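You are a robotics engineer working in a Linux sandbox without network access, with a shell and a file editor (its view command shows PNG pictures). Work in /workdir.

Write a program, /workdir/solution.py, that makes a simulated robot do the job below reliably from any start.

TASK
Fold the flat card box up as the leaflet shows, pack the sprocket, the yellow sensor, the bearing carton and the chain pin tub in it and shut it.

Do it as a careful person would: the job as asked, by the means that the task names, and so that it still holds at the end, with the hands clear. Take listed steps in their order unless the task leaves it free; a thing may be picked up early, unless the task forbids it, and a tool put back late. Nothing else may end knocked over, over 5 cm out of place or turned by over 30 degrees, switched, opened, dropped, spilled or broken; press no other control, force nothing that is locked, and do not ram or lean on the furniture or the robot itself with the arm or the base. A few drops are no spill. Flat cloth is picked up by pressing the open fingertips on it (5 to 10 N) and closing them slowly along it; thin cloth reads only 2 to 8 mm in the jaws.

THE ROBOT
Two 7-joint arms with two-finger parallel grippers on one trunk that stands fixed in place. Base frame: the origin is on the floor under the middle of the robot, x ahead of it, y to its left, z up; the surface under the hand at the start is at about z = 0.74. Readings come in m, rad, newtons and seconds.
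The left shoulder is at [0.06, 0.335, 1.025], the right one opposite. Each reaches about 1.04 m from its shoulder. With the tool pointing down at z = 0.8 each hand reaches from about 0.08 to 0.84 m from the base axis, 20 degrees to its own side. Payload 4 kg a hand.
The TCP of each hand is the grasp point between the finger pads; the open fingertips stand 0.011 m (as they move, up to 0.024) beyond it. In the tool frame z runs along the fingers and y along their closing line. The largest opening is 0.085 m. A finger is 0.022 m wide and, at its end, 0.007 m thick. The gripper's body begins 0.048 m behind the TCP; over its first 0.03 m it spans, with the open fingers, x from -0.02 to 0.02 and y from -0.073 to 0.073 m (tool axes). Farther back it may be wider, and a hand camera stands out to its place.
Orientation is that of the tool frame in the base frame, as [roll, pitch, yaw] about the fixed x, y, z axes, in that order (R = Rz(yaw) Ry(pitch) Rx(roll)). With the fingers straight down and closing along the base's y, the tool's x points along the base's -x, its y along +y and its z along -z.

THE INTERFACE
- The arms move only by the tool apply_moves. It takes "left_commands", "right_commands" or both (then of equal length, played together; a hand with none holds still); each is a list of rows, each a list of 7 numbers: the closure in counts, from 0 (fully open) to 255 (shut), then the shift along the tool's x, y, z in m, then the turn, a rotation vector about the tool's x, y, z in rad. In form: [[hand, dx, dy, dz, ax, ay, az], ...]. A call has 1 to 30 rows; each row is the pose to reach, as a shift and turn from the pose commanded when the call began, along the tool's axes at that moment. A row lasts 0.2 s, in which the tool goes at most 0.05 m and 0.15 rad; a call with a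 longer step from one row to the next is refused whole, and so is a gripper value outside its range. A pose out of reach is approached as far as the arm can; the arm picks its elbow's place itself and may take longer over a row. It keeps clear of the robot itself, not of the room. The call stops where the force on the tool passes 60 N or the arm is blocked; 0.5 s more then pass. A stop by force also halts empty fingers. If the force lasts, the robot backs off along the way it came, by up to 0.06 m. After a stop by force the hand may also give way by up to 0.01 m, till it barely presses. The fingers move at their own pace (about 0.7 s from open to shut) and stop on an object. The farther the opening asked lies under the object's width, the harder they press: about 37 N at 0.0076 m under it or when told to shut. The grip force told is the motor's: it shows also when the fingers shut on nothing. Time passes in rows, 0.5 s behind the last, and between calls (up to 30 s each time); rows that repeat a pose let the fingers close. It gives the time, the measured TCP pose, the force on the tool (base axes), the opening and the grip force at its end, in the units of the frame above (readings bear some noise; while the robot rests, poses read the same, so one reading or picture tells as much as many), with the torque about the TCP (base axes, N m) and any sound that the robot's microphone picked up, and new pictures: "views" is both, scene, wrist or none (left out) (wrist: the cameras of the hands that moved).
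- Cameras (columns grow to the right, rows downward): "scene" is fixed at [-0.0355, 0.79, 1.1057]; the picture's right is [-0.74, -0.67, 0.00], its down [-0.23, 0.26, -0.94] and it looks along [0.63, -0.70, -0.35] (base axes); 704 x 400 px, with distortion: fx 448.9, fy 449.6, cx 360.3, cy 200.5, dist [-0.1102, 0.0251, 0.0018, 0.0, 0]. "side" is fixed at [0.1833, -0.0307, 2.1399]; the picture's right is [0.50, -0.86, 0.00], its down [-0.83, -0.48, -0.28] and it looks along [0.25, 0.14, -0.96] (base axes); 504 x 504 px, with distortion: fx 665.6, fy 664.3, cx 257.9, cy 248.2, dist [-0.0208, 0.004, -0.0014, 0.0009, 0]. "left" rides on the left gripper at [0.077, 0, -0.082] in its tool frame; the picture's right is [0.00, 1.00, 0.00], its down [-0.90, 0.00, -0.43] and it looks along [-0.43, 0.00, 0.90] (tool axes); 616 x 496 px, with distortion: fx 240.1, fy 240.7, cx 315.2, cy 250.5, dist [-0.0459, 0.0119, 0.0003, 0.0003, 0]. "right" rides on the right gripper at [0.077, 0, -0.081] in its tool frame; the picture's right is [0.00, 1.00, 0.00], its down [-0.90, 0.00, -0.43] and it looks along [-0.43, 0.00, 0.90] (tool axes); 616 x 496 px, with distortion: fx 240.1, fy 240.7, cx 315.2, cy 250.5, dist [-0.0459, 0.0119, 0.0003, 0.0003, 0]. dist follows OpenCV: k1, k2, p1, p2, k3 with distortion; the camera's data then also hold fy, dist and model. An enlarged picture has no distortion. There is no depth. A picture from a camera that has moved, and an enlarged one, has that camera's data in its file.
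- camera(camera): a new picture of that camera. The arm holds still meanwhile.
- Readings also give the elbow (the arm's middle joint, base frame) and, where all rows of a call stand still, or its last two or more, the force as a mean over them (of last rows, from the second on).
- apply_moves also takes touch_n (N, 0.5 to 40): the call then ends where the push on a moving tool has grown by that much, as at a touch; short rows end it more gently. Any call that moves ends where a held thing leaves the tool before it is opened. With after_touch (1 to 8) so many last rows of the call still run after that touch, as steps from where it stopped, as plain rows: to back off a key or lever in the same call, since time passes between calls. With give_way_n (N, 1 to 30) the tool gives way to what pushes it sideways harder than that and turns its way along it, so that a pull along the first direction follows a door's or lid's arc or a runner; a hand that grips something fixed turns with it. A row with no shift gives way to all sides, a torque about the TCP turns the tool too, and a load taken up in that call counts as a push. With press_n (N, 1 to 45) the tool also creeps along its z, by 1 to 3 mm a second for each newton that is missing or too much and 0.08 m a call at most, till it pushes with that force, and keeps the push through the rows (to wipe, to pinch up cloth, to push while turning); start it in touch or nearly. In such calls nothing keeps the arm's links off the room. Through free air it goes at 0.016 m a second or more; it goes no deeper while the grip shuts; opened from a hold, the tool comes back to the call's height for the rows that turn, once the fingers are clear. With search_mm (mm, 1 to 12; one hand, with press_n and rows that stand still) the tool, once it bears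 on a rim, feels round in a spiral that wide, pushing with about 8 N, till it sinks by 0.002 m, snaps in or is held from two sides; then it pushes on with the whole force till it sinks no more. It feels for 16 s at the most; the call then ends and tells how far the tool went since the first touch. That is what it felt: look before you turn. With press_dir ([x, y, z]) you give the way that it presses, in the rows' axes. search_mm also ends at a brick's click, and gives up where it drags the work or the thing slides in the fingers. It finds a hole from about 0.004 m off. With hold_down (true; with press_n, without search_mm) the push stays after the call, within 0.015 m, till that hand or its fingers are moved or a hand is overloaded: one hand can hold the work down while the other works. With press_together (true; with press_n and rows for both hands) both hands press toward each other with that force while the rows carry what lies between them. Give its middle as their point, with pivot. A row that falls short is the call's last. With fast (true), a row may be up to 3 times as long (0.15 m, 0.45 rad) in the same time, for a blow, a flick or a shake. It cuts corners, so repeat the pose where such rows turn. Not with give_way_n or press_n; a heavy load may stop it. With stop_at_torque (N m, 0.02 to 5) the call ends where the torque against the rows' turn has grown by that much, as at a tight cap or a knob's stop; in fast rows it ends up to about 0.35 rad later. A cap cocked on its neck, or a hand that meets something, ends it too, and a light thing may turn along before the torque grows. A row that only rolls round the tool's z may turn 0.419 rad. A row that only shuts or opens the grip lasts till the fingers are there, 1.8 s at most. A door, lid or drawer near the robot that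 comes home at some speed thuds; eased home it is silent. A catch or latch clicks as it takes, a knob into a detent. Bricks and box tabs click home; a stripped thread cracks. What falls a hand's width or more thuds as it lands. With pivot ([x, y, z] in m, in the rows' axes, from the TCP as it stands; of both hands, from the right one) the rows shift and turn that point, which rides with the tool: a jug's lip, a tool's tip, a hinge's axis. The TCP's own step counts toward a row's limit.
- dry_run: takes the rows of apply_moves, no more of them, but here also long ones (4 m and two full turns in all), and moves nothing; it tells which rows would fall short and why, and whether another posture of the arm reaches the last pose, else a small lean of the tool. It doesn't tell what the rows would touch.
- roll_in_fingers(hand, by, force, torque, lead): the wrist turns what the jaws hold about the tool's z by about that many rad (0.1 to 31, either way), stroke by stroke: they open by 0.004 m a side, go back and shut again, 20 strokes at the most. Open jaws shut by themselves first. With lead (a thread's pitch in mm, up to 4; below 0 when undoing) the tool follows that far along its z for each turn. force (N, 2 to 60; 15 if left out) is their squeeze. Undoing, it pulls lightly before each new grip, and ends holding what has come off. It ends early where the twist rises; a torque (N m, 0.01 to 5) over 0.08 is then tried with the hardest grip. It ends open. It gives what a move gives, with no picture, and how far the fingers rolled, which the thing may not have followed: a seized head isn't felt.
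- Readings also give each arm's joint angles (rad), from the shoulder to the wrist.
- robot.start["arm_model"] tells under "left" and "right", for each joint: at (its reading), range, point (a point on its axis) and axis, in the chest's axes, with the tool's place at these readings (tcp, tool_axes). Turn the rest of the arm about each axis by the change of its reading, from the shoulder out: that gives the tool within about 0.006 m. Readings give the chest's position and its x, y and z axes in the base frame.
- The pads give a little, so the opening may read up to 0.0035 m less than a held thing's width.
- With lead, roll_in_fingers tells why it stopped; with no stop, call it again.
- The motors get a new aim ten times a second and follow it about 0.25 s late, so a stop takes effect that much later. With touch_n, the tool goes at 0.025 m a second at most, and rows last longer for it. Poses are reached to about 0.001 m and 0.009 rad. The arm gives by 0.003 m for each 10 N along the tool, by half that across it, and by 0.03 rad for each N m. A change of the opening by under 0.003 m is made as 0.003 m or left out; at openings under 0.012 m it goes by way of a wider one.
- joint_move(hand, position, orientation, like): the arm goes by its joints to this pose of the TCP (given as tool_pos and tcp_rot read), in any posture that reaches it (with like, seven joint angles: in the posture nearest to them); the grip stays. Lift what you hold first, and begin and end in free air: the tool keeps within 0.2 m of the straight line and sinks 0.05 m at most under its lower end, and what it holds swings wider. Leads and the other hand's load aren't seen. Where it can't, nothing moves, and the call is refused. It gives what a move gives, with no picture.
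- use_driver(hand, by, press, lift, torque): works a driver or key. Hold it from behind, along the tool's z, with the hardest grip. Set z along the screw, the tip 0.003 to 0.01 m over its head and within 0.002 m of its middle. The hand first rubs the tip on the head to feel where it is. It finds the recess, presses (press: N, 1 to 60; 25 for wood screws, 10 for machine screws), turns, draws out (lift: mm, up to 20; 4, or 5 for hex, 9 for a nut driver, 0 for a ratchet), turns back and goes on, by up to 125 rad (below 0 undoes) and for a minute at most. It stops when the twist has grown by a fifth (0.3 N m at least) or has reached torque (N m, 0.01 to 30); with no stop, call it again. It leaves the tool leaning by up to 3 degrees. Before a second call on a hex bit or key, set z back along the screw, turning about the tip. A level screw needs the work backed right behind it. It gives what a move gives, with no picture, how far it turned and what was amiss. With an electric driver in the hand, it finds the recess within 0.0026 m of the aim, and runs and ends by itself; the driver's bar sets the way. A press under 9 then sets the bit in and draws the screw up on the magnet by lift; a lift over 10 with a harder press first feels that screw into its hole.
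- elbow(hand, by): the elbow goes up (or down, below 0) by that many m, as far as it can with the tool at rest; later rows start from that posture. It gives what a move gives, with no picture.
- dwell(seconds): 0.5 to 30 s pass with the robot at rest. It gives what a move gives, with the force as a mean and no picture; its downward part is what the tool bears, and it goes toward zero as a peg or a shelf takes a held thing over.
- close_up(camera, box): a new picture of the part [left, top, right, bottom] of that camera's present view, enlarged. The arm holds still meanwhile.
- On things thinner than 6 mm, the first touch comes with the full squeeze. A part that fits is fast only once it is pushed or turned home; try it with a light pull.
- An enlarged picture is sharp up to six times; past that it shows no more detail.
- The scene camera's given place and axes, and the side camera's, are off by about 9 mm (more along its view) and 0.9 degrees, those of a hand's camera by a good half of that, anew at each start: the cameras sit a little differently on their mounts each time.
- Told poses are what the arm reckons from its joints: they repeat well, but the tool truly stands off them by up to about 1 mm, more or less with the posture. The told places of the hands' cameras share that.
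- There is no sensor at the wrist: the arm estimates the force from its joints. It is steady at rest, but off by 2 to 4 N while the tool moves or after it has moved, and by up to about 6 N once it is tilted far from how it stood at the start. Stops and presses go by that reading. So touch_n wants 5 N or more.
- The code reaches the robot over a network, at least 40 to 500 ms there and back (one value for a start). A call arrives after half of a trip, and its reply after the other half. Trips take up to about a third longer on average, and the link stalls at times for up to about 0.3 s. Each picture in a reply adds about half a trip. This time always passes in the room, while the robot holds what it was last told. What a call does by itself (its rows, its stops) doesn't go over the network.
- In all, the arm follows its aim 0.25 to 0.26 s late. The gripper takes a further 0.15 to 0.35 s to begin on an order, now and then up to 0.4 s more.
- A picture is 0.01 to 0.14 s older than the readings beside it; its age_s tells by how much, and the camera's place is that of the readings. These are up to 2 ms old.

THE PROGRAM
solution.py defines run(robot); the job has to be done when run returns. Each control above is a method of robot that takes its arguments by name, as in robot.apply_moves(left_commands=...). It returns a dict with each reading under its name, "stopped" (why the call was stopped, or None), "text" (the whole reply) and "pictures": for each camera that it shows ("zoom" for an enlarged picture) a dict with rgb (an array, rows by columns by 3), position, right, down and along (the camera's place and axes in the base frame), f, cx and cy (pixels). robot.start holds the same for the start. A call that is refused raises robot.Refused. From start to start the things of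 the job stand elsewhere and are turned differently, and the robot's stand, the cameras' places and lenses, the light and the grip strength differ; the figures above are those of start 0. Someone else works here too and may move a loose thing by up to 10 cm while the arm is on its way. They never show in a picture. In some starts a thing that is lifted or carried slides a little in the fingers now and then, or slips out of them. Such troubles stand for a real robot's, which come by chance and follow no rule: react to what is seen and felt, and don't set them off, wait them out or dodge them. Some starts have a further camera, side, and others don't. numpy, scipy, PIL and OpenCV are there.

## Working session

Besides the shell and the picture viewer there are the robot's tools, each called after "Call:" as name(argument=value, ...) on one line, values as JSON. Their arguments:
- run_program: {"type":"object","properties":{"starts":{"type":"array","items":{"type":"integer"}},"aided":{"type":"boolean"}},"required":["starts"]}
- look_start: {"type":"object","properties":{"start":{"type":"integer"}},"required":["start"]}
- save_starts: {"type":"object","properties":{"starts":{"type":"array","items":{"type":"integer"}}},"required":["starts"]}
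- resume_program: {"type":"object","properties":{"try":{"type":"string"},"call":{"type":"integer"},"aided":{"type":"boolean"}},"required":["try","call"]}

Start 0 reads:
clock: 0.0
left_tool_pos: [0.4332, 0.1544, 1.0539]
left_tcp_rot: [-3.141, 0.002, -3.14]
left_force: [0.0, 0.0, 0.0]
left_torque: [0.0, 0.0, 0.0]
left_grip_width: 0.0853
left_grip_force: 0.1
left_joint angles: [-0.012, 0.311, -0.613, 1.522, 0.182, 1.363, 2.524]
left_elbow: [0.1848, 0.338, 1.4261]
right_tool_pos: [0.4945, -0.2258, 0.9869]
right_tcp_rot: [-3.142, 0.002, 3.141]
right_force: [0.0, 0.0, 0.0]
right_torque: [0.0, 0.0, 0.0]
right_grip_width: 0.0853
right_grip_force: 0.1
right_joint angles: [-0.408, 0.59, -1.049, 1.559, 0.525, 1.297, 2.431]
right_elbow: [0.268, -0.429, 1.3769]
chest position: [-0.0001, 0.0001, 1.0249]
chest axes: [[1.0, 0.0004, 0.0], [-0.0004, 1.0, 0.0], [0.0, 0.0, 1.0]]
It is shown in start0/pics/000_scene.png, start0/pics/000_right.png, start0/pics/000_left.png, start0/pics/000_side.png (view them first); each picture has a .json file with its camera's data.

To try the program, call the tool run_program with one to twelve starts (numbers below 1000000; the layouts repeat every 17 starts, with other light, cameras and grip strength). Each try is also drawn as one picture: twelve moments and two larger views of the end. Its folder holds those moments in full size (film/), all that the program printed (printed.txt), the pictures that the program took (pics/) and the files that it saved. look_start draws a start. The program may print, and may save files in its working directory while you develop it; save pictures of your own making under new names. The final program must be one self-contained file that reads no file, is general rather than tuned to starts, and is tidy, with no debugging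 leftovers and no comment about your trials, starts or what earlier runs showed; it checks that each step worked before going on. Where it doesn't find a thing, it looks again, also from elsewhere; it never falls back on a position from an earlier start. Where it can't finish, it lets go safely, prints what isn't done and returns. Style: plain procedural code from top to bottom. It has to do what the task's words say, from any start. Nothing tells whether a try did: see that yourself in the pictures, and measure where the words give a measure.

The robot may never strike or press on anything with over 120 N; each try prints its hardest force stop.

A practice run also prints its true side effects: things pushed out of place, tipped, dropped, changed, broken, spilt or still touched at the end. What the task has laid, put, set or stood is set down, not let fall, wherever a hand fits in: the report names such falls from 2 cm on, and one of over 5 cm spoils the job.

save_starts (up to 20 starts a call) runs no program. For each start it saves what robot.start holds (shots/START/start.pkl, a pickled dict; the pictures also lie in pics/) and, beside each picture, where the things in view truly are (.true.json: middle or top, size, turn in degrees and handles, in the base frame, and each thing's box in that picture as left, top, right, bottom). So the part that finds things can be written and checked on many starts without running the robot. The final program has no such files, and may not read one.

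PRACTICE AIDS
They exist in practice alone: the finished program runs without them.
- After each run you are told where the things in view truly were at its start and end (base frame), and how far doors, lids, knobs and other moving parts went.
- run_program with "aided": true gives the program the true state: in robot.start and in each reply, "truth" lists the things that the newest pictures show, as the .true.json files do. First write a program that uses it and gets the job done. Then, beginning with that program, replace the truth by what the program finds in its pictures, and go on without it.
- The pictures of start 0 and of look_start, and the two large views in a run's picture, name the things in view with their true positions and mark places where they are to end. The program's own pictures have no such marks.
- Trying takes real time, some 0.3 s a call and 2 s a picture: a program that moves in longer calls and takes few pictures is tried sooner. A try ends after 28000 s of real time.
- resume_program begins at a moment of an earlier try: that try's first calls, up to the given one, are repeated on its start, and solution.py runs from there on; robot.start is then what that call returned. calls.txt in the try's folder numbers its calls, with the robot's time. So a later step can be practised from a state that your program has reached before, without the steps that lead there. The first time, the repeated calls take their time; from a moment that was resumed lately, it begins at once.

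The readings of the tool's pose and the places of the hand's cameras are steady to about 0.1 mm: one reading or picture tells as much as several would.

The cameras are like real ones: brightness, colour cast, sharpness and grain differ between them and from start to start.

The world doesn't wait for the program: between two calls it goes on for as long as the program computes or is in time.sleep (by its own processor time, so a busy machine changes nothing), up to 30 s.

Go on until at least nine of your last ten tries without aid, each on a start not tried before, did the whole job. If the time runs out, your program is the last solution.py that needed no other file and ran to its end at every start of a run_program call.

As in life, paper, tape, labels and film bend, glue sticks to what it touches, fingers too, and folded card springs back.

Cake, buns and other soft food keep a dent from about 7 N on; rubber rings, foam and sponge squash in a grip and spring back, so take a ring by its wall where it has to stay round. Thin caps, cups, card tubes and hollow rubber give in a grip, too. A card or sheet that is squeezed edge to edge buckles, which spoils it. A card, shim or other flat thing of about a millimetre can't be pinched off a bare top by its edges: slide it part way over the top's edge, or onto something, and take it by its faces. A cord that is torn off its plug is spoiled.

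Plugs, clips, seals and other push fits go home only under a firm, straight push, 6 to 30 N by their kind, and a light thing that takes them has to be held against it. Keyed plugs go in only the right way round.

```bash
cd /workdir; ls -laR . | head -50; cat start0/pics/*.json; nproc; free -g; python3 -V; pip list 2>/dev/null
```

```text
.:
total 16
drwxr-xr-x  4 agent agent 4096 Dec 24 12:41 .
drwxr-xr-x 22 root  root  4096 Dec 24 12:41 ..
drwxr-xr-x  2 agent agent 4096 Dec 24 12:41 pics
drwxr-xr-x  3 agent agent 4096 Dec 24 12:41 start0

./pics:
total 8
drwxr-xr-x 2 agent agent 4096 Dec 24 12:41 .
drwxr-xr-x 4 agent agent 4096 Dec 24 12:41 ..

./start0:
total 12
drwxr-xr-x 3 agent agent 4096 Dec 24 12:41 .
drwxr-xr-x 4 agent agent 4096 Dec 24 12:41 ..
drwxr-xr-x 2 agent agent 4096 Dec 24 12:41 pics

./start0/pics:
total 1584
drwxr-xr-x 2 agent agent   4096 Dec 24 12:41 .
drwxr-xr-x 3 agent agent   4096 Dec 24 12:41 ..
-rw-r--r-- 1 agent agent    272 Jan  1  1970 000_left.json
-rw-r--r-- 1 agent agent 379054 Jan  1  1970 000_left.png
-rw-r--r-- 1 agent agent    275 Jan  1  1970 000_right.json
-rw-r--r-- 1 agent agent 441615 Jan  1  1970 000_right.png
-rw-r--r-- 1 agent agent    272 Jan  1  1970 000_scene.json
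-rw-r--r-- 1 agent agent 363764 Jan  1  1970 000_scene.png
-rw-r--r-- 1 agent agent    276 Jan  1  1970 000_side.json
-rw-r--r-- 1 agent agent 405609 Jan  1  1970 000_side.png
{"position": [0.3566, 0.1545, 1.1357], "right": [-0.0009, 1.0, 0.001], "down": [0.9018, 0.0004, 0.4322], "along": [0.4322, 0.0013, -0.9018], "f": 240.1, "cx": 315.2, "cy": 250.5, "fy": 240.7, "dist": [-0.0459, 0.0119, 0.0003, 0.0003, 0], "model": "radial", "age_s": 0.051}{"position": [0.4178, -0.2265, 1.0684], "right": [-0.0002, 1.0, 0.0023], "down": [0.9012, -0.0008, 0.4332], "along": [0.4332, 0.0022, -0.9012], "f": 240.1, "cx": 315.2, "cy": 250.5, "fy": 240.7, "dist": [-0.0459, 0.0119, 0.0003, 0.0003, 0], "model": "radial", "age_s": 0.032}{"position": [-0.0355, 0.79, 1.1057], "right": [-0.7447, -0.6674, 0.0], "down": [-0.2326, 0.2596, -0.9373], "along": [0.6255, -0.698, -0.3486], "f": 448.9, "cx": 360.3, "cy": 200.5, "fy": 449.6, "dist": [-0.1102, 0.0251, 0.0018, 0.0, 0], "model": "radial", "age_s": 0.052}{"position": [0.1833, -0.0307, 2.1399], "right": [0.5023, -0.8647, 0.0], "down": [-0.8288, -0.4815, -0.285], "along": [0.2465, 0.1432, -0.9585], "f": 665.6, "cx": 257.9, "cy": 248.2, "fy": 664.3, "dist": [-0.0208, 0.004, -0.0014, 0.0009, 0], "model": "radial", "age_s": 0.071}2
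               total        used        free      shared  buff/cache   available
Mem:               3           0           3           0           0           3
Swap:              0           0           0
Python 3.13.15
```

View /workdir/start0/pics/000_scene.png

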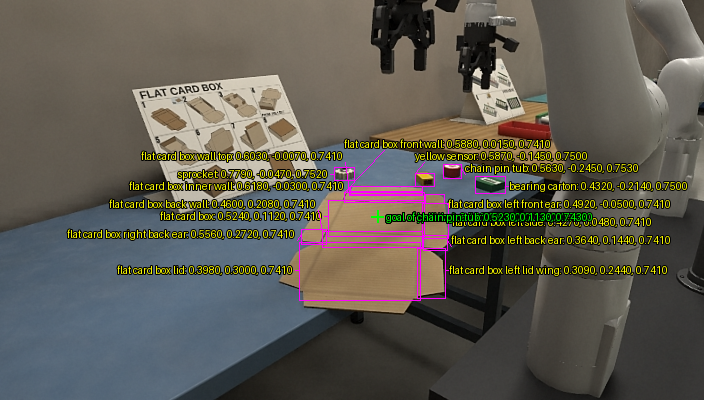

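View /workdir/start0/pics/000_right.png

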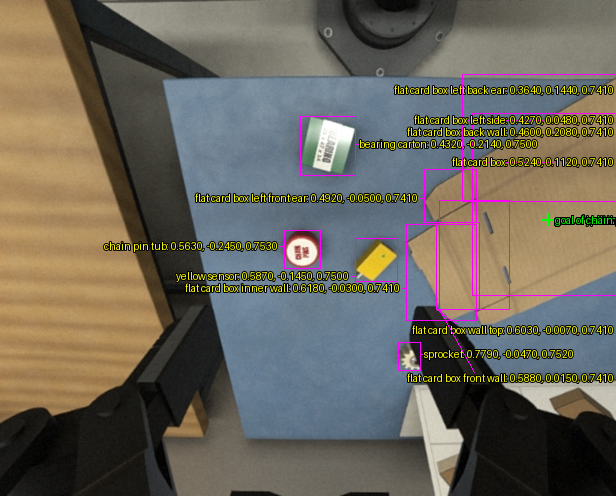

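View /workdir/start0/pics/000_left.png

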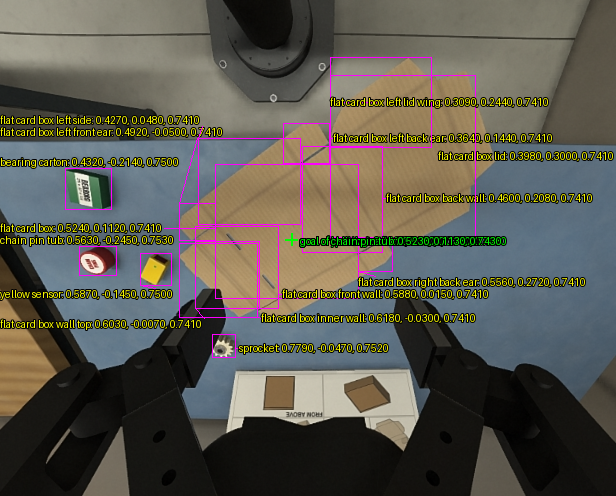

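View /workdir/start0/pics/000_side.png

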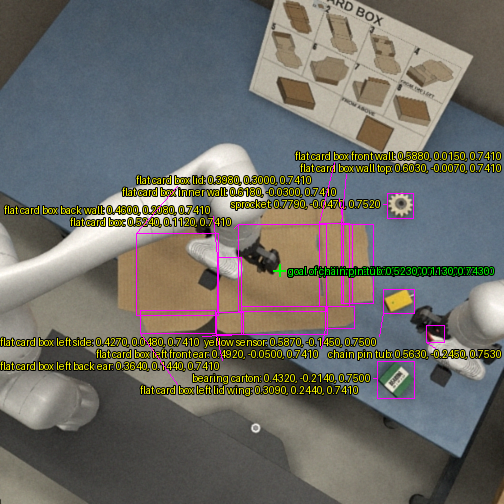

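Call:
save_starts(starts=[0,1,2,3,4,5,6,7,8,9,10,11,12,13,14,15,16])

```text
shots/0: start.pkl, pics/000_scene.true.json, pics/000_right.true.json, pics/000_left.true.json, pics/000_side.true.json
shots/1: start.pkl, pics/000_scene.true.json, pics/000_right.true.json, pics/000_left.true.json, pics/000_side.true.json
shots/2: start.pkl, pics/000_scene.true.json, pics/000_right.true.json, pics/000_left.true.json, pics/000_side.true.json
shots/3: start.pkl, pics/000_scene.true.json, pics/000_right.true.json, pics/000_left.true.json, pics/000_side.true.json
shots/4: start.pkl, pics/000_scene.true.json, pics/000_right.true.json, pics/000_left.true.json, pics/000_side.true.json
shots/5: start.pkl, pics/000_scene.true.json, pics/000_right.true.json, pics/000_left.true.json, pics/000_side.true.json
shots/6: start.pkl, pics/000_scene.true.json, pics/000_right.true.json, pics/000_left.true.json, pics/000_side.true.json
shots/7: start.pkl, pics/000_scene.true.json, pics/000_right.true.json, pics/000_left.true.json, pics/000_side.true.json
shots/8: start.pkl, pics/000_scene.true.json, pics/000_right.true.json, pics/000_left.true.json, pics/000_side.true.json
shots/9: start.pkl, pics/000_scene.true.json, pics/000_right.true.json, pics/000_left.true.json, pics/000_side.true.json
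shots/10: start.pkl, pics/000_scene.true.json, pics/000_right.true.json, pics/000_left.true.json, pics/000_side.true.json
shots/11: start.pkl, pics/000_scene.true.json, pics/000_right.true.json, pics/000_left.true.json, pics/000_side.true.json
shots/12: start.pkl, pics/000_scene.true.json, pics/000_right.true.json, pics/000_left.true.json, pics/000_side.true.json
shots/13: start.pkl, pics/000_scene.true.json, pics/000_right.true.json, pics/000_left.true.json, pics/000_side.true.json
shots/14: start.pkl, pics/000_scene.true.json, pics/000_right.true.json, pics/000_left.true.json, pics/000_side.true.json
shots/15: start.pkl, pics/000_scene.true.json, pics/000_right.true.json, pics/000_left.true.json, pics/000_side.true.json
shots/16: start.pkl, pics/000_scene.true.json, pics/000_right.true.json, pics/000_left.true.json, pics/000_side.true.json
```

```bash
cd /workdir; ls -R shots | head -40; cat shots/0/pics/*left*.true.json; python3 -c "
import numpy, scipy, cv2, PIL; print(numpy.__version__, scipy.__version__, cv2.__version__, PIL.__version__)
import matplotlib"
```

```text
shots:
0
1
10
11
12
13
14
15
16
2
3
4
5
6
7
8
9

shots/0:
pics
start.pkl

shots/0/pics:
000_left.json
000_left.png
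000_left.true.json
000_right.json
000_right.png
000_right.true.json
000_scene.json
000_scene.png
000_scene.true.json
000_side.json
000_side.png
000_side.true.json

shots/1:
pics
start.pkl
{"time_s": 0.0, "things": [{"name": "flat card box", "centre": [0.524, 0.112, 0.741], "size": [0.183, 0.183, 0.003], "yaw": 34.0, "tilt": 0, "foot_top_z": [0.74, 0.743], "box": [215, 164, 358, 298]}, {"name": "sprocket", "centre": [0.779, -0.047, 0.752], "size": [0.052, 0.053, 0.024], "yaw": 47.0, "tilt": 0, "foot_top_z": [0.74, 0.764], "box": [212, 334, 235, 357]}, {"name": "flat card box inside", "top": [0.523, 0.113, 0.743], "size": [0.156, 0.146], "yaw": 34.0}, {"name": "yellow sensor", "centre": [0.587, -0.145, 0.75], "size": [0.032, 0.063, 0.021], "yaw": -126.0, "tilt": 0, "foot_top_z": [0.74, 0.761], "box": [140, 253, 171, 285]}, {"name": "bearing carton", "centre": [0.432, -0.214, 0.75], "size": [0.052, 0.052, 0.02], "yaw": -14.0, "tilt": 0, "foot_top_z": [0.74, 0.76], "box": [65, 168, 111, 209]}, {"name": "chain pin tub", "centre": [0.563, -0.245, 0.753], "size": [0.048, 0.048, 0.027], "yaw": -176.0, "tilt": 0, "foot_top_z": [0.74, 0.767], "box": [79, 246, 116, 275]}, {"name": "flat card box left front ear", "centre": [0.492, -0.05, 0.741], "handles": [[0.513, -0.064, 0.741]], "moves": "turns", "axis": [-0.83, -0.55, 0.0], "pivot": [0.476, -0.026, 0.741], "now": -0.0, "shut_open": [90.0, 0.0], "box": [179, 203, 215, 240]}, {"name": "flat card box back wall", "centre": [0.46, 0.208, 0.741], "moves": "turns", "axis": [0.83, 0.55, 0.0], "pivot": [0.473, 0.188, 0.741], "now": -0.0, "shut_open": [90.0, 0.0], "box": [302, 146, 382, 252]}, {"name": "flat card box left back ear", "centre": [0.364, 0.144, 0.741], "handles": [[0.36, 0.166, 0.741]], "moves": "turns", "axis": [0.83, 0.55,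 0.0], "pivot": [0.378, 0.121, 0.741], "now": 0.0, "shut_open": [90.0, 0.0], "box": [283, 123, 329, 163]}, {"name": "flat card box left side", "centre": [0.427, 0.048, 0.741], "moves": "turns", "axis": [-0.55, 0.83, 0.0], "pivot": [0.447, 0.061, 0.741], "now": 0.0, "shut_open": [90.0, 0.0], "box": [198, 138, 300, 224]}, {"name": "flat card box inner wall", "centre": [0.618, -0.03, 0.741], "handles": [[0.626, -0.043, 0.741]], "moves": "turns", "axis": [-0.83, -0.55, 0.0], "pivot": [0.605, -0.01, 0.741], "now": 0.0, "shut_open": [90.0, 0.0], "box": [179, 243, 257, 317]}, {"name": "flat card box lid", "centre": [0.398, 0.3, 0.741], "moves": "turns", "axis": [0.83, 0.55, 0.0], "pivot": [0.446, 0.228, 0.741], "now": -0.0, "shut_open": [90.0, 0.0], "box": [330, 75, 475, 237]}, {"name": "flat card box wall top", "centre": [0.603, -0.007, 0.741], "moves": "turns", "axis": [-0.83, -0.55, 0.0], "pivot": [0.601, -0.004, 0.741], "now": -0.0, "shut_open": [90.0, 0.0], "box": [195, 241, 259, 308]}, {"name": "flat card box left lid wing", "centre": [0.309, 0.244, 0.741], "handles": [[0.291, 0.246, 0.741]], "moves": "turns", "axis": [-0.55, 0.83, 0.0], "pivot": [0.326, 0.252, 0.741], "now": 0.0, "shut_open": [90.0, 0.0], "box": [330, 57, 431, 147]}, {"name": "flat card box right back ear", "centre": [0.556, 0.272, 0.741], "handles": [[0.541, 0.286, 0.741]], "moves": "turns", "axis": [0.83, 0.55, 0.0], "pivot": [0.572, 0.25, 0.741], "now": 0.0, "shut_open": [90.0, 0.0], "box": [358, 239, 392, 271]}, {"name": "flat card box front wall", "centre": [0.588, 0.015, 0.741], "moves": "turns", "axis": [-0.83, -0.55, 0.0], "pivot": [0.574, 0.036, 0.741], "now": -0.0, "shut_open": [90.0, 0.0], "box": [195, 226, 278, 308]}]}2.3.5 1.16.1 4.12.0 12.3.0Traceback (most recent call last):
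  File "<string>", line 3, in <module>
    import matplotlib
ModuleNotFoundError: No module named 'matplotlib'
```

```bash
cd /workdir; python3 -c "
import json,pickle
for s in range(17):
    seen={}
    for c in ['scene','left','right','side']:
        try: d=json.load(open(f'shots/{s}/pics/000_{c}.true.json'))
        except Exception as e: continue
        for t in d['things']: seen[t['name']]=t
    print('start',s)
    for n,t in seen.items():
        if 'pivot' in t and s>0: continue
        print('   ',{k:v for k,v in t.items() if k!='box'})
d=pickle.load(open('shots/0/start.pkl','rb'))
print(d.keys()); print(d['text']); print(d['arm_model']); print(d['pictures']['left'].keys())
"
```

```text
start 0
    {'name': 'flat card box', 'centre': [0.524, 0.112, 0.741], 'size': [0.183, 0.183, 0.003], 'yaw': 34.0, 'tilt': 0, 'foot_top_z': [0.74, 0.743]}
    {'name': 'sprocket', 'centre': [0.779, -0.047, 0.752], 'size': [0.052, 0.053, 0.024], 'yaw': 47.0, 'tilt': 0, 'foot_top_z': [0.74, 0.764]}
    {'name': 'flat card box inside', 'top': [0.523, 0.113, 0.743], 'size': [0.156, 0.146], 'yaw': 34.0}
    {'name': 'yellow sensor', 'centre': [0.587, -0.145, 0.75], 'size': [0.032, 0.063, 0.021], 'yaw': -126.0, 'tilt': 0, 'foot_top_z': [0.74, 0.761]}
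    {'name': 'bearing carton', 'centre': [0.432, -0.214, 0.75], 'size': [0.052, 0.052, 0.02], 'yaw': -14.0, 'tilt': 0, 'foot_top_z': [0.74, 0.76]}
    {'name': 'chain pin tub', 'centre': [0.563, -0.245, 0.753], 'size': [0.048, 0.048, 0.027], 'yaw': -176.0, 'tilt': 0, 'foot_top_z': [0.74, 0.767]}
    {'name': 'flat card box left front ear', 'centre': [0.492, -0.05, 0.741], 'handles': [[0.513, -0.064, 0.741]], 'moves': 'turns', 'axis': [-0.83, -0.55, 0.0], 'pivot': [0.476, -0.026, 0.741], 'now': -0.0, 'shut_open': [90.0, 0.0]}
    {'name': 'flat card box back wall', 'centre': [0.46, 0.208, 0.741], 'moves': 'turns', 'axis': [0.83, 0.55, 0.0], 'pivot': [0.473, 0.188, 0.741], 'now': -0.0, 'shut_open': [90.0, 0.0]}
    {'name': 'flat card box left back ear', 'centre': [0.364, 0.144, 0.741], 'handles': [[0.36, 0.166, 0.741]], 'moves': 'turns', 'axis': [0.83, 0.55, 0.0], 'pivot': [0.378, 0.121, 0.741], 'now': 0.0, 'shut_open': [90.0, 0.0]}
    {'name': 'flat card box left side', 'centre': [0.427, 0.048, 0.741], 'moves': 'turns', 'axis': [-0.55, 0.83, 0.0], 'pivot': [0.447, 0.061, 0.741], 'now': 0.0, 'shut_open': [90.0, 0.0]}
    {'name': 'flat card box inner wall', 'centre': [0.618, -0.03, 0.741], 'handles': [[0.626, -0.043, 0.741]], 'moves': 'turns', 'axis': [-0.83, -0.55, 0.0], 'pivot': [0.605, -0.01, 0.741], 'now': 0.0, 'shut_open': [90.0, 0.0]}
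    {'name': 'flat card box lid', 'centre': [0.398, 0.3, 0.741], 'moves': 'turns', 'axis': [0.83, 0.55, 0.0], 'pivot': [0.446, 0.228, 0.741], 'now': -0.0, 'shut_open': [90.0, 0.0]}
    {'name': 'flat card box wall top', 'centre': [0.603, -0.007, 0.741], 'moves': 'turns', 'axis': [-0.83, -0.55, 0.0], 'pivot': [0.601, -0.004, 0.741], 'now': -0.0, 'shut_open': [90.0, 0.0]}
    {'name': 'flat card box left lid wing', 'centre': [0.309, 0.244, 0.741], 'handles': [[0.291, 0.246, 0.741]], 'moves': 'turns', 'axis': [-0.55, 0.83, 0.0], 'pivot': [0.326, 0.252, 0.741], 'now': 0.0, 'shut_open': [90.0, 0.0]}
    {'name': 'flat card box right back ear', 'centre': [0.556, 0.272, 0.741], 'handles': [[0.541, 0.286, 0.741]], 'moves': 'turns', 'axis': [0.83, 0.55, 0.0], 'pivot': [0.572, 0.25, 0.741], 'now': 0.0, 'shut_open': [90.0, 0.0]}
    {'name': 'flat card box front wall', 'centre': [0.588, 0.015, 0.741], 'moves': 'turns', 'axis': [-0.83, -0.55, 0.0], 'pivot': [0.574, 0.036, 0.741], 'now': -0.0, 'shut_open': [90.0, 0.0]}
start 1
    {'name': 'flat card box', 'centre': [0.525, 0.14, 0.741], 'size': [0.183, 0.183, 0.003], 'yaw': -27.0, 'tilt': 0, 'foot_top_z': [0.74, 0.743]}
    {'name': 'sprocket', 'centre': [0.546, -0.14, 0.752], 'size': [0.052, 0.053, 0.024], 'yaw': -57.0, 'tilt': 0, 'foot_top_z': [0.74, 0.764]}
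    {'name': 'flat card box inside', 'top': [0.526, 0.142, 0.743], 'size': [0.156, 0.146], 'yaw': -27.0}
    {'name': 'yellow sensor', 'centre': [0.441, -0.159, 0.75], 'size': [0.032, 0.063, 0.021], 'yaw': -142.0, 'tilt': 0, 'foot_top_z': [0.74, 0.761]}
    {'name': 'bearing carton', 'centre': [0.687, -0.186, 0.75], 'size': [0.052, 0.052, 0.02], 'yaw': 45.0, 'tilt': 0, 'foot_top_z': [0.74, 0.76]}
    {'name': 'chain pin tub', 'centre': [0.706, -0.275, 0.753], 'size': [0.048, 0.048, 0.027], 'yaw': -173.0, 'tilt': 0, 'foot_top_z': [0.74, 0.767]}
start 2
    {'name': 'flat card box', 'centre': [0.527, 0.2, 0.741], 'size': [0.183, 0.183, 0.003], 'yaw': 4.0, 'tilt': 0, 'foot_top_z': [0.74, 0.743]}
    {'name': 'sprocket', 'centre': [0.433, -0.311, 0.752], 'size': [0.052, 0.053, 0.024], 'yaw': -90.0, 'tilt': 0, 'foot_top_z': [0.74, 0.764]}
    {'name': 'flat card box inside', 'top': [0.527, 0.202, 0.743], 'size': [0.156, 0.146], 'yaw': 4.0}
    {'name': 'yellow sensor', 'centre': [0.431, -0.173, 0.75], 'size': [0.032, 0.063, 0.021], 'yaw': 37.0, 'tilt': 0, 'foot_top_z': [0.74, 0.761]}
    {'name': 'bearing carton', 'centre': [0.556, -0.098, 0.75], 'size': [0.052, 0.052, 0.02], 'yaw': -93.0, 'tilt': 0, 'foot_top_z': [0.74, 0.76]}
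    {'name': 'chain pin tub', 'centre': [0.528, -0.235, 0.753], 'size': [0.048, 0.048, 0.027], 'yaw': -155.0, 'tilt': 0, 'foot_top_z': [0.74, 0.767]}
start 3
    {'name': 'flat card box', 'centre': [0.399, 0.15, 0.741], 'size': [0.183, 0.183, 0.003], 'yaw': -23.0, 'tilt': 0, 'foot_top_z': [0.74, 0.743]}
    {'name': 'sprocket', 'centre': [0.647, -0.079, 0.752], 'size': [0.052, 0.053, 0.024], 'yaw': 9.0, 'tilt': 0, 'foot_top_z': [0.74, 0.764]}
    {'name': 'flat card box inside', 'top': [0.399, 0.151, 0.743], 'size': [0.156, 0.146], 'yaw': -23.0}
    {'name': 'yellow sensor', 'centre': [0.311, -0.225, 0.75], 'size': [0.032, 0.063, 0.021], 'yaw': 96.0, 'tilt': 0, 'foot_top_z': [0.74, 0.761]}
    {'name': 'bearing carton', 'centre': [0.417, -0.088, 0.75], 'size': [0.052, 0.052, 0.02], 'yaw': 38.0, 'tilt': 0, 'foot_top_z': [0.74, 0.76]}
    {'name': 'chain pin tub', 'centre': [0.419, -0.177, 0.753], 'size': [0.048, 0.048, 0.027], 'yaw': 0.0, 'tilt': 0, 'foot_top_z': [0.74, 0.767]}
    {'name': 'leaflet', 'centre': [0.768, 0.195, 0.873], 'size': [0.42, 0.193, 0.265], 'yaw': -97.0, 'tilt': 0, 'foot_top_z': [0.74, 1.005]}
start 4
    {'name': 'flat card box', 'centre': [0.468, 0.154, 0.741], 'size': [0.183, 0.183, 0.003], 'yaw': -9.0, 'tilt': 0, 'foot_top_z': [0.74, 0.743]}
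    {'name': 'sprocket', 'centre': [0.304, -0.171, 0.752], 'size': [0.052, 0.053, 0.024], 'yaw': 46.0, 'tilt': 0, 'foot_top_z': [0.74, 0.764]}
    {'name': 'flat card box inside', 'top': [0.468, 0.156, 0.743], 'size': [0.156, 0.146], 'yaw': -9.0}
    {'name': 'yellow sensor', 'centre': [0.442, -0.372, 0.75], 'size': [0.032, 0.063, 0.021], 'yaw': -66.0, 'tilt': 0, 'foot_top_z': [0.74, 0.761]}
    {'name': 'bearing carton', 'centre': [0.439, -0.1, 0.75], 'size': [0.052, 0.052, 0.02], 'yaw': -109.0, 'tilt': 0, 'foot_top_z': [0.74, 0.76]}
    {'name': 'chain pin tub', 'centre': [0.403, -0.204, 0.753], 'size': [0.048, 0.048, 0.027], 'yaw': 39.0, 'tilt': 0, 'foot_top_z': [0.74, 0.767]}
    {'name': 'leaflet', 'centre': [0.767, 0.11, 0.873], 'size': [0.42, 0.193, 0.265], 'yaw': -92.0, 'tilt': 0, 'foot_top_z': [0.74, 1.005]}
start 5
    {'name': 'flat card box', 'centre': [0.459, 0.078, 0.741], 'size': [0.183, 0.183, 0.003], 'yaw': 40.0, 'tilt': 0, 'foot_top_z': [0.74, 0.743]}
    {'name': 'sprocket', 'centre': [0.337, -0.108, 0.752], 'size': [0.052, 0.053, 0.024], 'yaw': 111.0, 'tilt': 0, 'foot_top_z': [0.74, 0.764]}
    {'name': 'flat card box inside', 'top': [0.458, 0.079, 0.743], 'size': [0.156, 0.146], 'yaw': 40.0}
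    {'name': 'yellow sensor', 'centre': [0.39, -0.355, 0.75], 'size': [0.032, 0.063, 0.021], 'yaw': -165.0, 'tilt': 0, 'foot_top_z': [0.74, 0.761]}
    {'name': 'bearing carton', 'centre': [0.567, -0.165, 0.75], 'size': [0.052, 0.052, 0.02], 'yaw': 2.0, 'tilt': 0, 'foot_top_z': [0.74, 0.76]}
    {'name': 'chain pin tub', 'centre': [0.33, -0.222, 0.753], 'size': [0.048, 0.048, 0.027], 'yaw': -44.0, 'tilt': 0, 'foot_top_z': [0.74, 0.767]}
start 6
    {'name': 'flat card box', 'centre': [0.491, 0.168, 0.741], 'size': [0.183, 0.183, 0.003], 'yaw': 41.0, 'tilt': 0, 'foot_top_z': [0.74, 0.743]}
    {'name': 'sprocket', 'centre': [0.438, -0.298, 0.752], 'size': [0.052, 0.053, 0.024], 'yaw': -139.0, 'tilt': 0, 'foot_top_z': [0.74, 0.764]}
    {'name': 'flat card box inside', 'top': [0.49, 0.169, 0.743], 'size': [0.156, 0.146], 'yaw': 41.0}
    {'name': 'yellow sensor', 'centre': [0.608, -0.114, 0.75], 'size': [0.032, 0.063, 0.021], 'yaw': -76.0, 'tilt': 0, 'foot_top_z': [0.74, 0.761]}
    {'name': 'bearing carton', 'centre': [0.492, -0.114, 0.75], 'size': [0.052, 0.052, 0.02], 'yaw': -27.0, 'tilt': 0, 'foot_top_z': [0.74, 0.76]}
    {'name': 'chain pin tub', 'centre': [0.35, -0.246, 0.753], 'size': [0.048, 0.048, 0.027], 'yaw': -160.0, 'tilt': 0, 'foot_top_z': [0.74, 0.767]}
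start 7
    {'name': 'flat card box', 'centre': [0.564, 0.136, 0.741], 'size': [0.183, 0.183, 0.003], 'yaw': 26.0, 'tilt': 0, 'foot_top_z': [0.74, 0.743]}
    {'name': 'sprocket', 'centre': [0.54, -0.09, 0.752], 'size': [0.052, 0.053, 0.024], 'yaw': 130.0, 'tilt': 0, 'foot_top_z': [0.74, 0.764]}
    {'name': 'flat card box inside', 'top': [0.563, 0.137, 0.743], 'size': [0.156, 0.146], 'yaw': 26.0}
    {'name': 'yellow sensor', 'centre': [0.414, -0.216, 0.75], 'size': [0.032, 0.063, 0.021], 'yaw': -128.0, 'tilt': 0, 'foot_top_z': [0.74, 0.761]}
    {'name': 'bearing carton', 'centre': [0.616, -0.291, 0.75], 'size': [0.052, 0.052, 0.02], 'yaw': 136.0, 'tilt': 0, 'foot_top_z': [0.74, 0.76]}
    {'name': 'chain pin tub', 'centre': [0.512, -0.189, 0.753], 'size': [0.048, 0.048, 0.027], 'yaw': 88.0, 'tilt': 0, 'foot_top_z': [0.74, 0.767]}
start 8
    {'name': 'flat card box', 'centre': [0.418, 0.023, 0.741], 'size': [0.183, 0.183, 0.003], 'yaw': -11.0, 'tilt': 0, 'foot_top_z': [0.74, 0.743]}
    {'name': 'sprocket', 'centre': [0.495, -0.224, 0.752], 'size': [0.052, 0.053, 0.024], 'yaw': 13.0, 'tilt': 0, 'foot_top_z': [0.74, 0.764]}
    {'name': 'flat card box inside', 'top': [0.418, 0.025, 0.743], 'size': [0.156, 0.146], 'yaw': -11.0}
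    {'name': 'yellow sensor', 'centre': [0.362, -0.299, 0.75], 'size': [0.032, 0.063, 0.021], 'yaw': -94.0, 'tilt': 0, 'foot_top_z': [0.74, 0.761]}
    {'name': 'bearing carton', 'centre': [0.581, -0.165, 0.75], 'size': [0.052, 0.052, 0.02], 'yaw': -56.0, 'tilt': 0, 'foot_top_z': [0.74, 0.76]}
    {'name': 'chain pin tub', 'centre': [0.593, -0.31, 0.753], 'size': [0.048, 0.048, 0.027], 'yaw': 47.0, 'tilt': 0, 'foot_top_z': [0.74, 0.767]}
start 9
    {'name': 'flat card box', 'centre': [0.483, 0.163, 0.741], 'size': [0.183, 0.183, 0.003], 'yaw': 24.0, 'tilt': 0, 'foot_top_z': [0.74, 0.743]}
    {'name': 'sprocket', 'centre': [0.518, -0.147, 0.752], 'size': [0.052, 0.053, 0.024], 'yaw': 112.0, 'tilt': 0, 'foot_top_z': [0.74, 0.764]}
    {'name': 'flat card box inside', 'top': [0.482, 0.165, 0.743], 'size': [0.156, 0.146], 'yaw': 24.0}
    {'name': 'yellow sensor', 'centre': [0.571, -0.069, 0.75], 'size': [0.032, 0.063, 0.021], 'yaw': -80.0, 'tilt': 0, 'foot_top_z': [0.74, 0.761]}
    {'name': 'bearing carton', 'centre': [0.48, -0.268, 0.75], 'size': [0.052, 0.052, 0.02], 'yaw': 56.0, 'tilt': 0, 'foot_top_z': [0.74, 0.76]}
    {'name': 'chain pin tub', 'centre': [0.654, -0.276, 0.753], 'size': [0.048, 0.048, 0.027], 'yaw': -14.0, 'tilt': 0, 'foot_top_z': [0.74, 0.767]}
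start 10
    {'name': 'flat card box', 'centre': [0.475, 0.281, 0.741], 'size': [0.183, 0.183, 0.003], 'yaw': -2.0, 'tilt': 0, 'foot_top_z': [0.74, 0.743]}
    {'name': 'sprocket', 'centre': [0.355, -0.136, 0.752], 'size': [0.052, 0.053, 0.024], 'yaw': -35.0, 'tilt': 0, 'foot_top_z': [0.74, 0.764]}
    {'name': 'flat card box inside', 'top': [0.475, 0.283, 0.743], 'size': [0.156, 0.146], 'yaw': -2.0}
    {'name': 'yellow sensor', 'centre': [0.632, -0.096, 0.75], 'size': [0.032, 0.063, 0.021], 'yaw': -29.0, 'tilt': 0, 'foot_top_z': [0.74, 0.761]}
    {'name': 'bearing carton', 'centre': [0.469, -0.126, 0.75], 'size': [0.052, 0.052, 0.02], 'yaw': -145.0, 'tilt': 0, 'foot_top_z': [0.74, 0.76]}
    {'name': 'chain pin tub', 'centre': [0.491, 0.012, 0.753], 'size': [0.048, 0.048, 0.027], 'yaw': 6.0, 'tilt': 0, 'foot_top_z': [0.74, 0.767]}
start 11
    {'name': 'flat card box', 'centre': [0.431, 0.281, 0.741], 'size': [0.183, 0.183, 0.003], 'yaw': 33.0, 'tilt': 0, 'foot_top_z': [0.74, 0.743]}
    {'name': 'sprocket', 'centre': [0.405, -0.089, 0.752], 'size': [0.052, 0.053, 0.024], 'yaw': -109.0, 'tilt': 0, 'foot_top_z': [0.74, 0.764]}
    {'name': 'flat card box inside', 'top': [0.43, 0.283, 0.743], 'size': [0.156, 0.146], 'yaw': 33.0}
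    {'name': 'yellow sensor', 'centre': [0.514, -0.02, 0.75], 'size': [0.032, 0.063, 0.021], 'yaw': -124.0, 'tilt': 0, 'foot_top_z': [0.74, 0.761]}
    {'name': 'bearing carton', 'centre': [0.278, 0.029, 0.75], 'size': [0.052, 0.052, 0.02], 'yaw': 169.0, 'tilt': 0, 'foot_top_z': [0.74, 0.76]}
    {'name': 'chain pin tub', 'centre': [0.267, -0.25, 0.753], 'size': [0.048, 0.048, 0.027], 'yaw': 43.0, 'tilt': 0, 'foot_top_z': [0.74, 0.767]}
    {'name': 'leaflet', 'centre': [0.734, 0.327, 0.873], 'size': [0.42, 0.193, 0.265], 'yaw': -92.0, 'tilt': 0, 'foot_top_z': [0.74, 1.005]}
start 12
    {'name': 'flat card box', 'centre': [0.586, 0.368, 0.741], 'size': [0.183, 0.183, 0.003], 'yaw': -31.0, 'tilt': 0, 'foot_top_z': [0.74, 0.743]}
    {'name': 'sprocket', 'centre': [0.463, 0.122, 0.752], 'size': [0.052, 0.053, 0.024], 'yaw': -173.0, 'tilt': 0, 'foot_top_z': [0.74, 0.764]}
    {'name': 'flat card box inside', 'top': [0.587, 0.369, 0.743], 'size': [0.156, 0.146], 'yaw': -31.0}
    {'name': 'yellow sensor', 'centre': [0.497, -0.22, 0.75], 'size': [0.032, 0.063, 0.021], 'yaw': -152.0, 'tilt': 0, 'foot_top_z': [0.74, 0.761]}
    {'name': 'bearing carton', 'centre': [0.522, 0.033, 0.75], 'size': [0.052, 0.052, 0.02], 'yaw': -41.0, 'tilt': 0, 'foot_top_z': [0.74, 0.76]}
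    {'name': 'chain pin tub', 'centre': [0.601, -0.07, 0.753], 'size': [0.048, 0.048, 0.027], 'yaw': 93.0, 'tilt': 0, 'foot_top_z': [0.74, 0.767]}
start 13
    {'name': 'flat card box', 'centre': [0.461, 0.235, 0.741], 'size': [0.183, 0.183, 0.003], 'yaw': -4.0, 'tilt': 0, 'foot_top_z': [0.74, 0.743]}
    {'name': 'sprocket', 'centre': [0.399, -0.169, 0.752], 'size': [0.052, 0.053, 0.024], 'yaw': -112.0, 'tilt': 0, 'foot_top_z': [0.74, 0.764]}
    {'name': 'flat card box inside', 'top': [0.461, 0.237, 0.743], 'size': [0.156, 0.146], 'yaw': -4.0}
    {'name': 'yellow sensor', 'centre': [0.651, -0.044, 0.75], 'size': [0.032, 0.063, 0.021], 'yaw': -26.0, 'tilt': 0, 'foot_top_z': [0.74, 0.761]}
    {'name': 'bearing carton', 'centre': [0.624, -0.244, 0.75], 'size': [0.052, 0.052, 0.02], 'yaw': 24.0, 'tilt': 0, 'foot_top_z': [0.74, 0.76]}
    {'name': 'chain pin tub', 'centre': [0.623, -0.128, 0.753], 'size': [0.048, 0.048, 0.027], 'yaw': -158.0, 'tilt': 0, 'foot_top_z': [0.74, 0.767]}
start 14
    {'name': 'flat card box', 'centre': [0.411, 0.201, 0.741], 'size': [0.183, 0.183, 0.003], 'yaw': 4.0, 'tilt': 0, 'foot_top_z': [0.74, 0.743]}
    {'name': 'sprocket', 'centre': [0.308, -0.051, 0.752], 'size': [0.052, 0.053, 0.024], 'yaw': 47.0, 'tilt': 0, 'foot_top_z': [0.74, 0.764]}
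    {'name': 'flat card box inside', 'top': [0.411, 0.202, 0.743], 'size': [0.156, 0.146], 'yaw': 4.0}
    {'name': 'yellow sensor', 'centre': [0.362, -0.174, 0.75], 'size': [0.032, 0.063, 0.021], 'yaw': -94.0, 'tilt': 0, 'foot_top_z': [0.74, 0.761]}
    {'name': 'bearing carton', 'centre': [0.497, -0.209, 0.75], 'size': [0.052, 0.052, 0.02], 'yaw': -131.0, 'tilt': 0, 'foot_top_z': [0.74, 0.76]}
    {'name': 'chain pin tub', 'centre': [0.416, -0.084, 0.753], 'size': [0.048, 0.048, 0.027], 'yaw': -90.0, 'tilt': 0, 'foot_top_z': [0.74, 0.767]}
    {'name': 'leaflet', 'centre': [0.733, 0.202, 0.873], 'size': [0.42, 0.193, 0.265], 'yaw': -89.0, 'tilt': 0, 'foot_top_z': [0.74, 1.005]}
start 15
    {'name': 'flat card box', 'centre': [0.351, 0.165, 0.741], 'size': [0.183, 0.183, 0.003], 'yaw': 3.0, 'tilt': 0, 'foot_top_z': [0.74, 0.743]}
    {'name': 'sprocket', 'centre': [0.266, -0.117, 0.752], 'size': [0.052, 0.053, 0.024], 'yaw': -80.0, 'tilt': 0, 'foot_top_z': [0.74, 0.764]}
    {'name': 'flat card box inside', 'top': [0.351, 0.167, 0.743], 'size': [0.156, 0.146], 'yaw': 3.0}
    {'name': 'yellow sensor', 'centre': [0.45, -0.118, 0.75], 'size': [0.032, 0.063, 0.021], 'yaw': -150.0, 'tilt': 0, 'foot_top_z': [0.74, 0.761]}
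    {'name': 'bearing carton', 'centre': [0.372, -0.198, 0.75], 'size': [0.052, 0.052, 0.02], 'yaw': 81.0, 'tilt': 0, 'foot_top_z': [0.74, 0.76]}
    {'name': 'chain pin tub', 'centre': [0.527, -0.126, 0.753], 'size': [0.048, 0.048, 0.027], 'yaw': 157.0, 'tilt': 0, 'foot_top_z': [0.74, 0.767]}
    {'name': 'leaflet', 'centre': [0.738, 0.327, 0.873], 'size': [0.42, 0.193, 0.265], 'yaw': -73.0, 'tilt': 0, 'foot_top_z': [0.74, 1.005]}
start 16
    {'name': 'flat card box', 'centre': [0.459, 0.134, 0.741], 'size': [0.183, 0.183, 0.003], 'yaw': -8.0, 'tilt': 0, 'foot_top_z': [0.74, 0.743]}
    {'name': 'sprocket', 'centre': [0.437, -0.137, 0.752], 'size': [0.052, 0.053, 0.024], 'yaw': -83.0, 'tilt': 0, 'foot_top_z': [0.74, 0.764]}
    {'name': 'flat card box inside', 'top': [0.46, 0.135, 0.743], 'size': [0.156, 0.146], 'yaw': -8.0}
    {'name': 'yellow sensor', 'centre': [0.312, -0.345, 0.75], 'size': [0.032, 0.063, 0.021], 'yaw': -57.0, 'tilt': 0, 'foot_top_z': [0.74, 0.761]}
    {'name': 'bearing carton', 'centre': [0.416, -0.288, 0.75], 'size': [0.052, 0.052, 0.02], 'yaw': -157.0, 'tilt': 0, 'foot_top_z': [0.74, 0.76]}
    {'name': 'chain pin tub', 'centre': [0.472, -0.213, 0.753], 'size': [0.048, 0.048, 0.027], 'yaw': -175.0, 'tilt': 0, 'foot_top_z': [0.74, 0.767]}
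    {'name': 'leaflet', 'centre': [0.778, 0.169, 0.873], 'size': [0.42, 0.193, 0.265], 'yaw': -100.0, 'tilt': 0, 'foot_top_z': [0.74, 1.005]}
dict_keys(['stopped', 'text', 'clock', 'left_tool_pos', 'left_tcp_rot', 'left_force', 'left_torque', 'left_grip_width', 'left_grip_force', 'left_joint angles', 'left_elbow', 'right_tool_pos', 'right_tcp_rot', 'right_force', 'right_torque', 'right_grip_width', 'right_grip_force', 'right_joint angles', 'right_elbow', 'chest position', 'chest axes', 'pictures', 'arm_model'])
clock: 0.0
left_tool_pos: [0.4332, 0.1544, 1.0539]
left_tcp_rot: [-3.141, 0.002, -3.14]
left_force: [0.0, 0.0, 0.0]
left_torque: [0.0, 0.0, 0.0]
left_grip_width: 0.0853
left_grip_force: 0.1
left_joint angles: [-0.012, 0.311, -0.613, 1.522, 0.182, 1.363, 2.524]
left_elbow: [0.1848, 0.338, 1.4261]
right_tool_pos: [0.4945, -0.2258, 0.9869]
right_tcp_rot: [-3.142, 0.002, 3.141]
right_force: [0.0, 0.0, 0.0]
right_torque: [0.0, 0.0, 0.0]
right_grip_width: 0.0853
right_grip_force: 0.1
right_joint angles: [-0.408, 0.59, -1.049, 1.559, 0.525, 1.297, 2.431]
right_elbow: [0.268, -0.429, 1.3769]
chest position: [-0.0001, 0.0001, 1.0249]
chest axes: [[1.0, 0.0004, 0.0], [-0.0004, 1.0, 0.0], [0.0, 0.0, 1.0]]
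{'left': {'at': [-0.01152, 0.31154, -0.61331, 1.5221, 0.18117, 1.36397, 2.52462], 'range': [[-3.05433, 3.05433], [-2.19911, 2.19911], [-3.05433, 3.05433], [0.03491, 2.53073], [-3.05433, 3.05433], [-2.04204, 2.04204], [-3.05433, 3.05433]], 'point': [[0.06, 0.33, -0.1284], [0.0599, 0.3354, 0.0], [0.1243, 0.3425, 0.2003], [0.1854, 0.338, 0.4016], [0.3485, 0.2148, 0.3602], [0.433, 0.1547, 0.3386], [0.4331, 0.1545, 0.1712]], 'axis': [[0.0, 0.0, -1.0], [-0.0115, 0.9999, 0.0], [0.3065, 0.0035, 0.9519], [0.5384, 0.824, -0.1764], [0.799, -0.5657, -0.2041], [0.5779, 0.8161, 0.0001], [0.0011, -0.0007, -1.0]], 'slides': [False, False, False, False, False, False, False], 'tcp': [0.4333, 0.1544, 0.0291], 'tool_axes': [[-1.0, -0.0009, -0.0011], [-0.0009, 1.0, -0.0007], [0.0011, -0.0007, -1.0]]}, 'right': {'at': [-0.40841, 0.59044, -1.04947, 1.55928, 0.52587, 1.2973, 2.43037], 'range': [[-3.05433, 3.05433], [-2.19911, 2.19911], [-3.05433, 3.05433], [0.03491, 2.53073], [-3.05433, 3.05433], [-2.04204, 2.04204], [-3.05433, 3.05433]], 'point': [[0.06, -0.33, -0.1284], [0.0579, -0.3349, 0.0], [0.1628, -0.3873, 0.1748], [0.2674, -0.4291, 0.3526], [0.4166, -0.2933, 0.2999], [0.4938, -0.2265, 0.2715], [0.4941, -0.2263, 0.1041]], 'axis': [[0.0, 0.0, 1.0], [0.3972, 0.9177, 0.0], [-0.5109, 0.2211, -0.8307], [-0.4632, 0.7432, 0.4828], [-0.73, -0.6289, 0.2677], [-0.6529, 0.7574, -0.001], [-0.0025, -0.0008, 1.0]], 'slides': [False, False, False, False, False, False, False], 'tcp': [0.4944, -0.2261, -0.038], 'tool_axes': [[-1.0, -0.0002, -0.0025], [-0.0002, 1.0, 0.0008], [0.0025, 0.0008, -1.0]]}}
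dict_keys(['position', 'right', 'down', 'along', 'f', 'cx', 'cy', 'fy', 'dist', 'model', 'age_s', 'rgb'])
```

View /workdir/shots/0/pics/000_side.png

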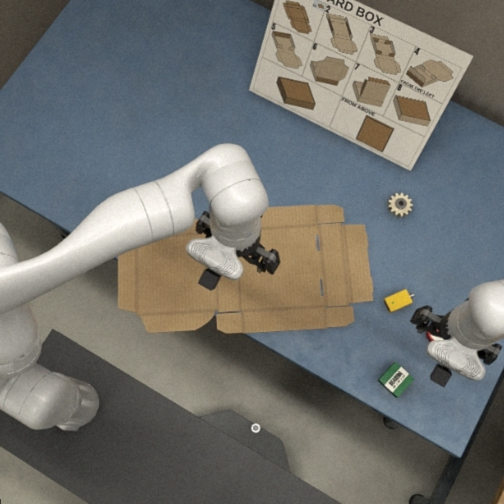

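```bash
cd /workdir; mkdir -p tmp; python3 -c "
import cv2, numpy as np
for cam in ['side','scene','left','right']:
    ims=[cv2.imread(f'shots/{s}/pics/000_{cam}.png') for s in range(17)]
    print(cam,[None if i is None else i.shape for i in ims])
    h,w=ims[0].shape[:2]
    ims=[cv2.resize(i,(400,int(400*h/w))) for i in ims]
    for s,i in enumerate(ims): cv2.putText(i,str(s),(5,20),0,0.7,(0,255,255),2)
    ims+= [np.zeros_like(ims[0])]*3
    M=np.vstack([np.hstack(ims[r*5:r*5+5]) for r in range(4)])
    cv2.imwrite(f'tmp/m_{cam}.jpg',M)
"
```

```text
side [(504, 504, 3), (504, 504, 3), (504, 504, 3), (504, 504, 3), (504, 504, 3), (504, 504, 3), (504, 504, 3), (504, 504, 3), (504, 504, 3), (504, 504, 3), (504, 504, 3), (504, 504, 3), (504, 504, 3), (504, 504, 3), (504, 504, 3), (504, 504, 3), (504, 504, 3)]
scene [(400, 704, 3), (400, 704, 3), (400, 704, 3), (400, 704, 3), (400, 704, 3), (400, 704, 3), (400, 704, 3), (400, 704, 3), (400, 704, 3), (400, 704, 3), (400, 704, 3), (400, 704, 3), (400, 704, 3), (400, 704, 3), (400, 704, 3), (400, 704, 3), (400, 704, 3)]
left [(496, 616, 3), (496, 616, 3), (496, 616, 3), (496, 616, 3), (496, 616, 3), (496, 616, 3), (496, 616, 3), (496, 616, 3), (496, 616, 3), (496, 616, 3), (496, 616, 3), (496, 616, 3), (496, 616, 3), (496, 616, 3), (496, 616, 3), (496, 616, 3), (496, 616, 3)]
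right [(496, 616, 3), (496, 616, 3), (496, 616, 3), (496, 616, 3), (496, 616, 3), (496, 616, 3), (496, 616, 3), (496, 616, 3), (496, 616, 3), (496, 616, 3), (496, 616, 3), (496, 616, 3), (496, 616, 3), (496, 616, 3), (496, 616, 3), (496, 616, 3), (496, 616, 3)]
```

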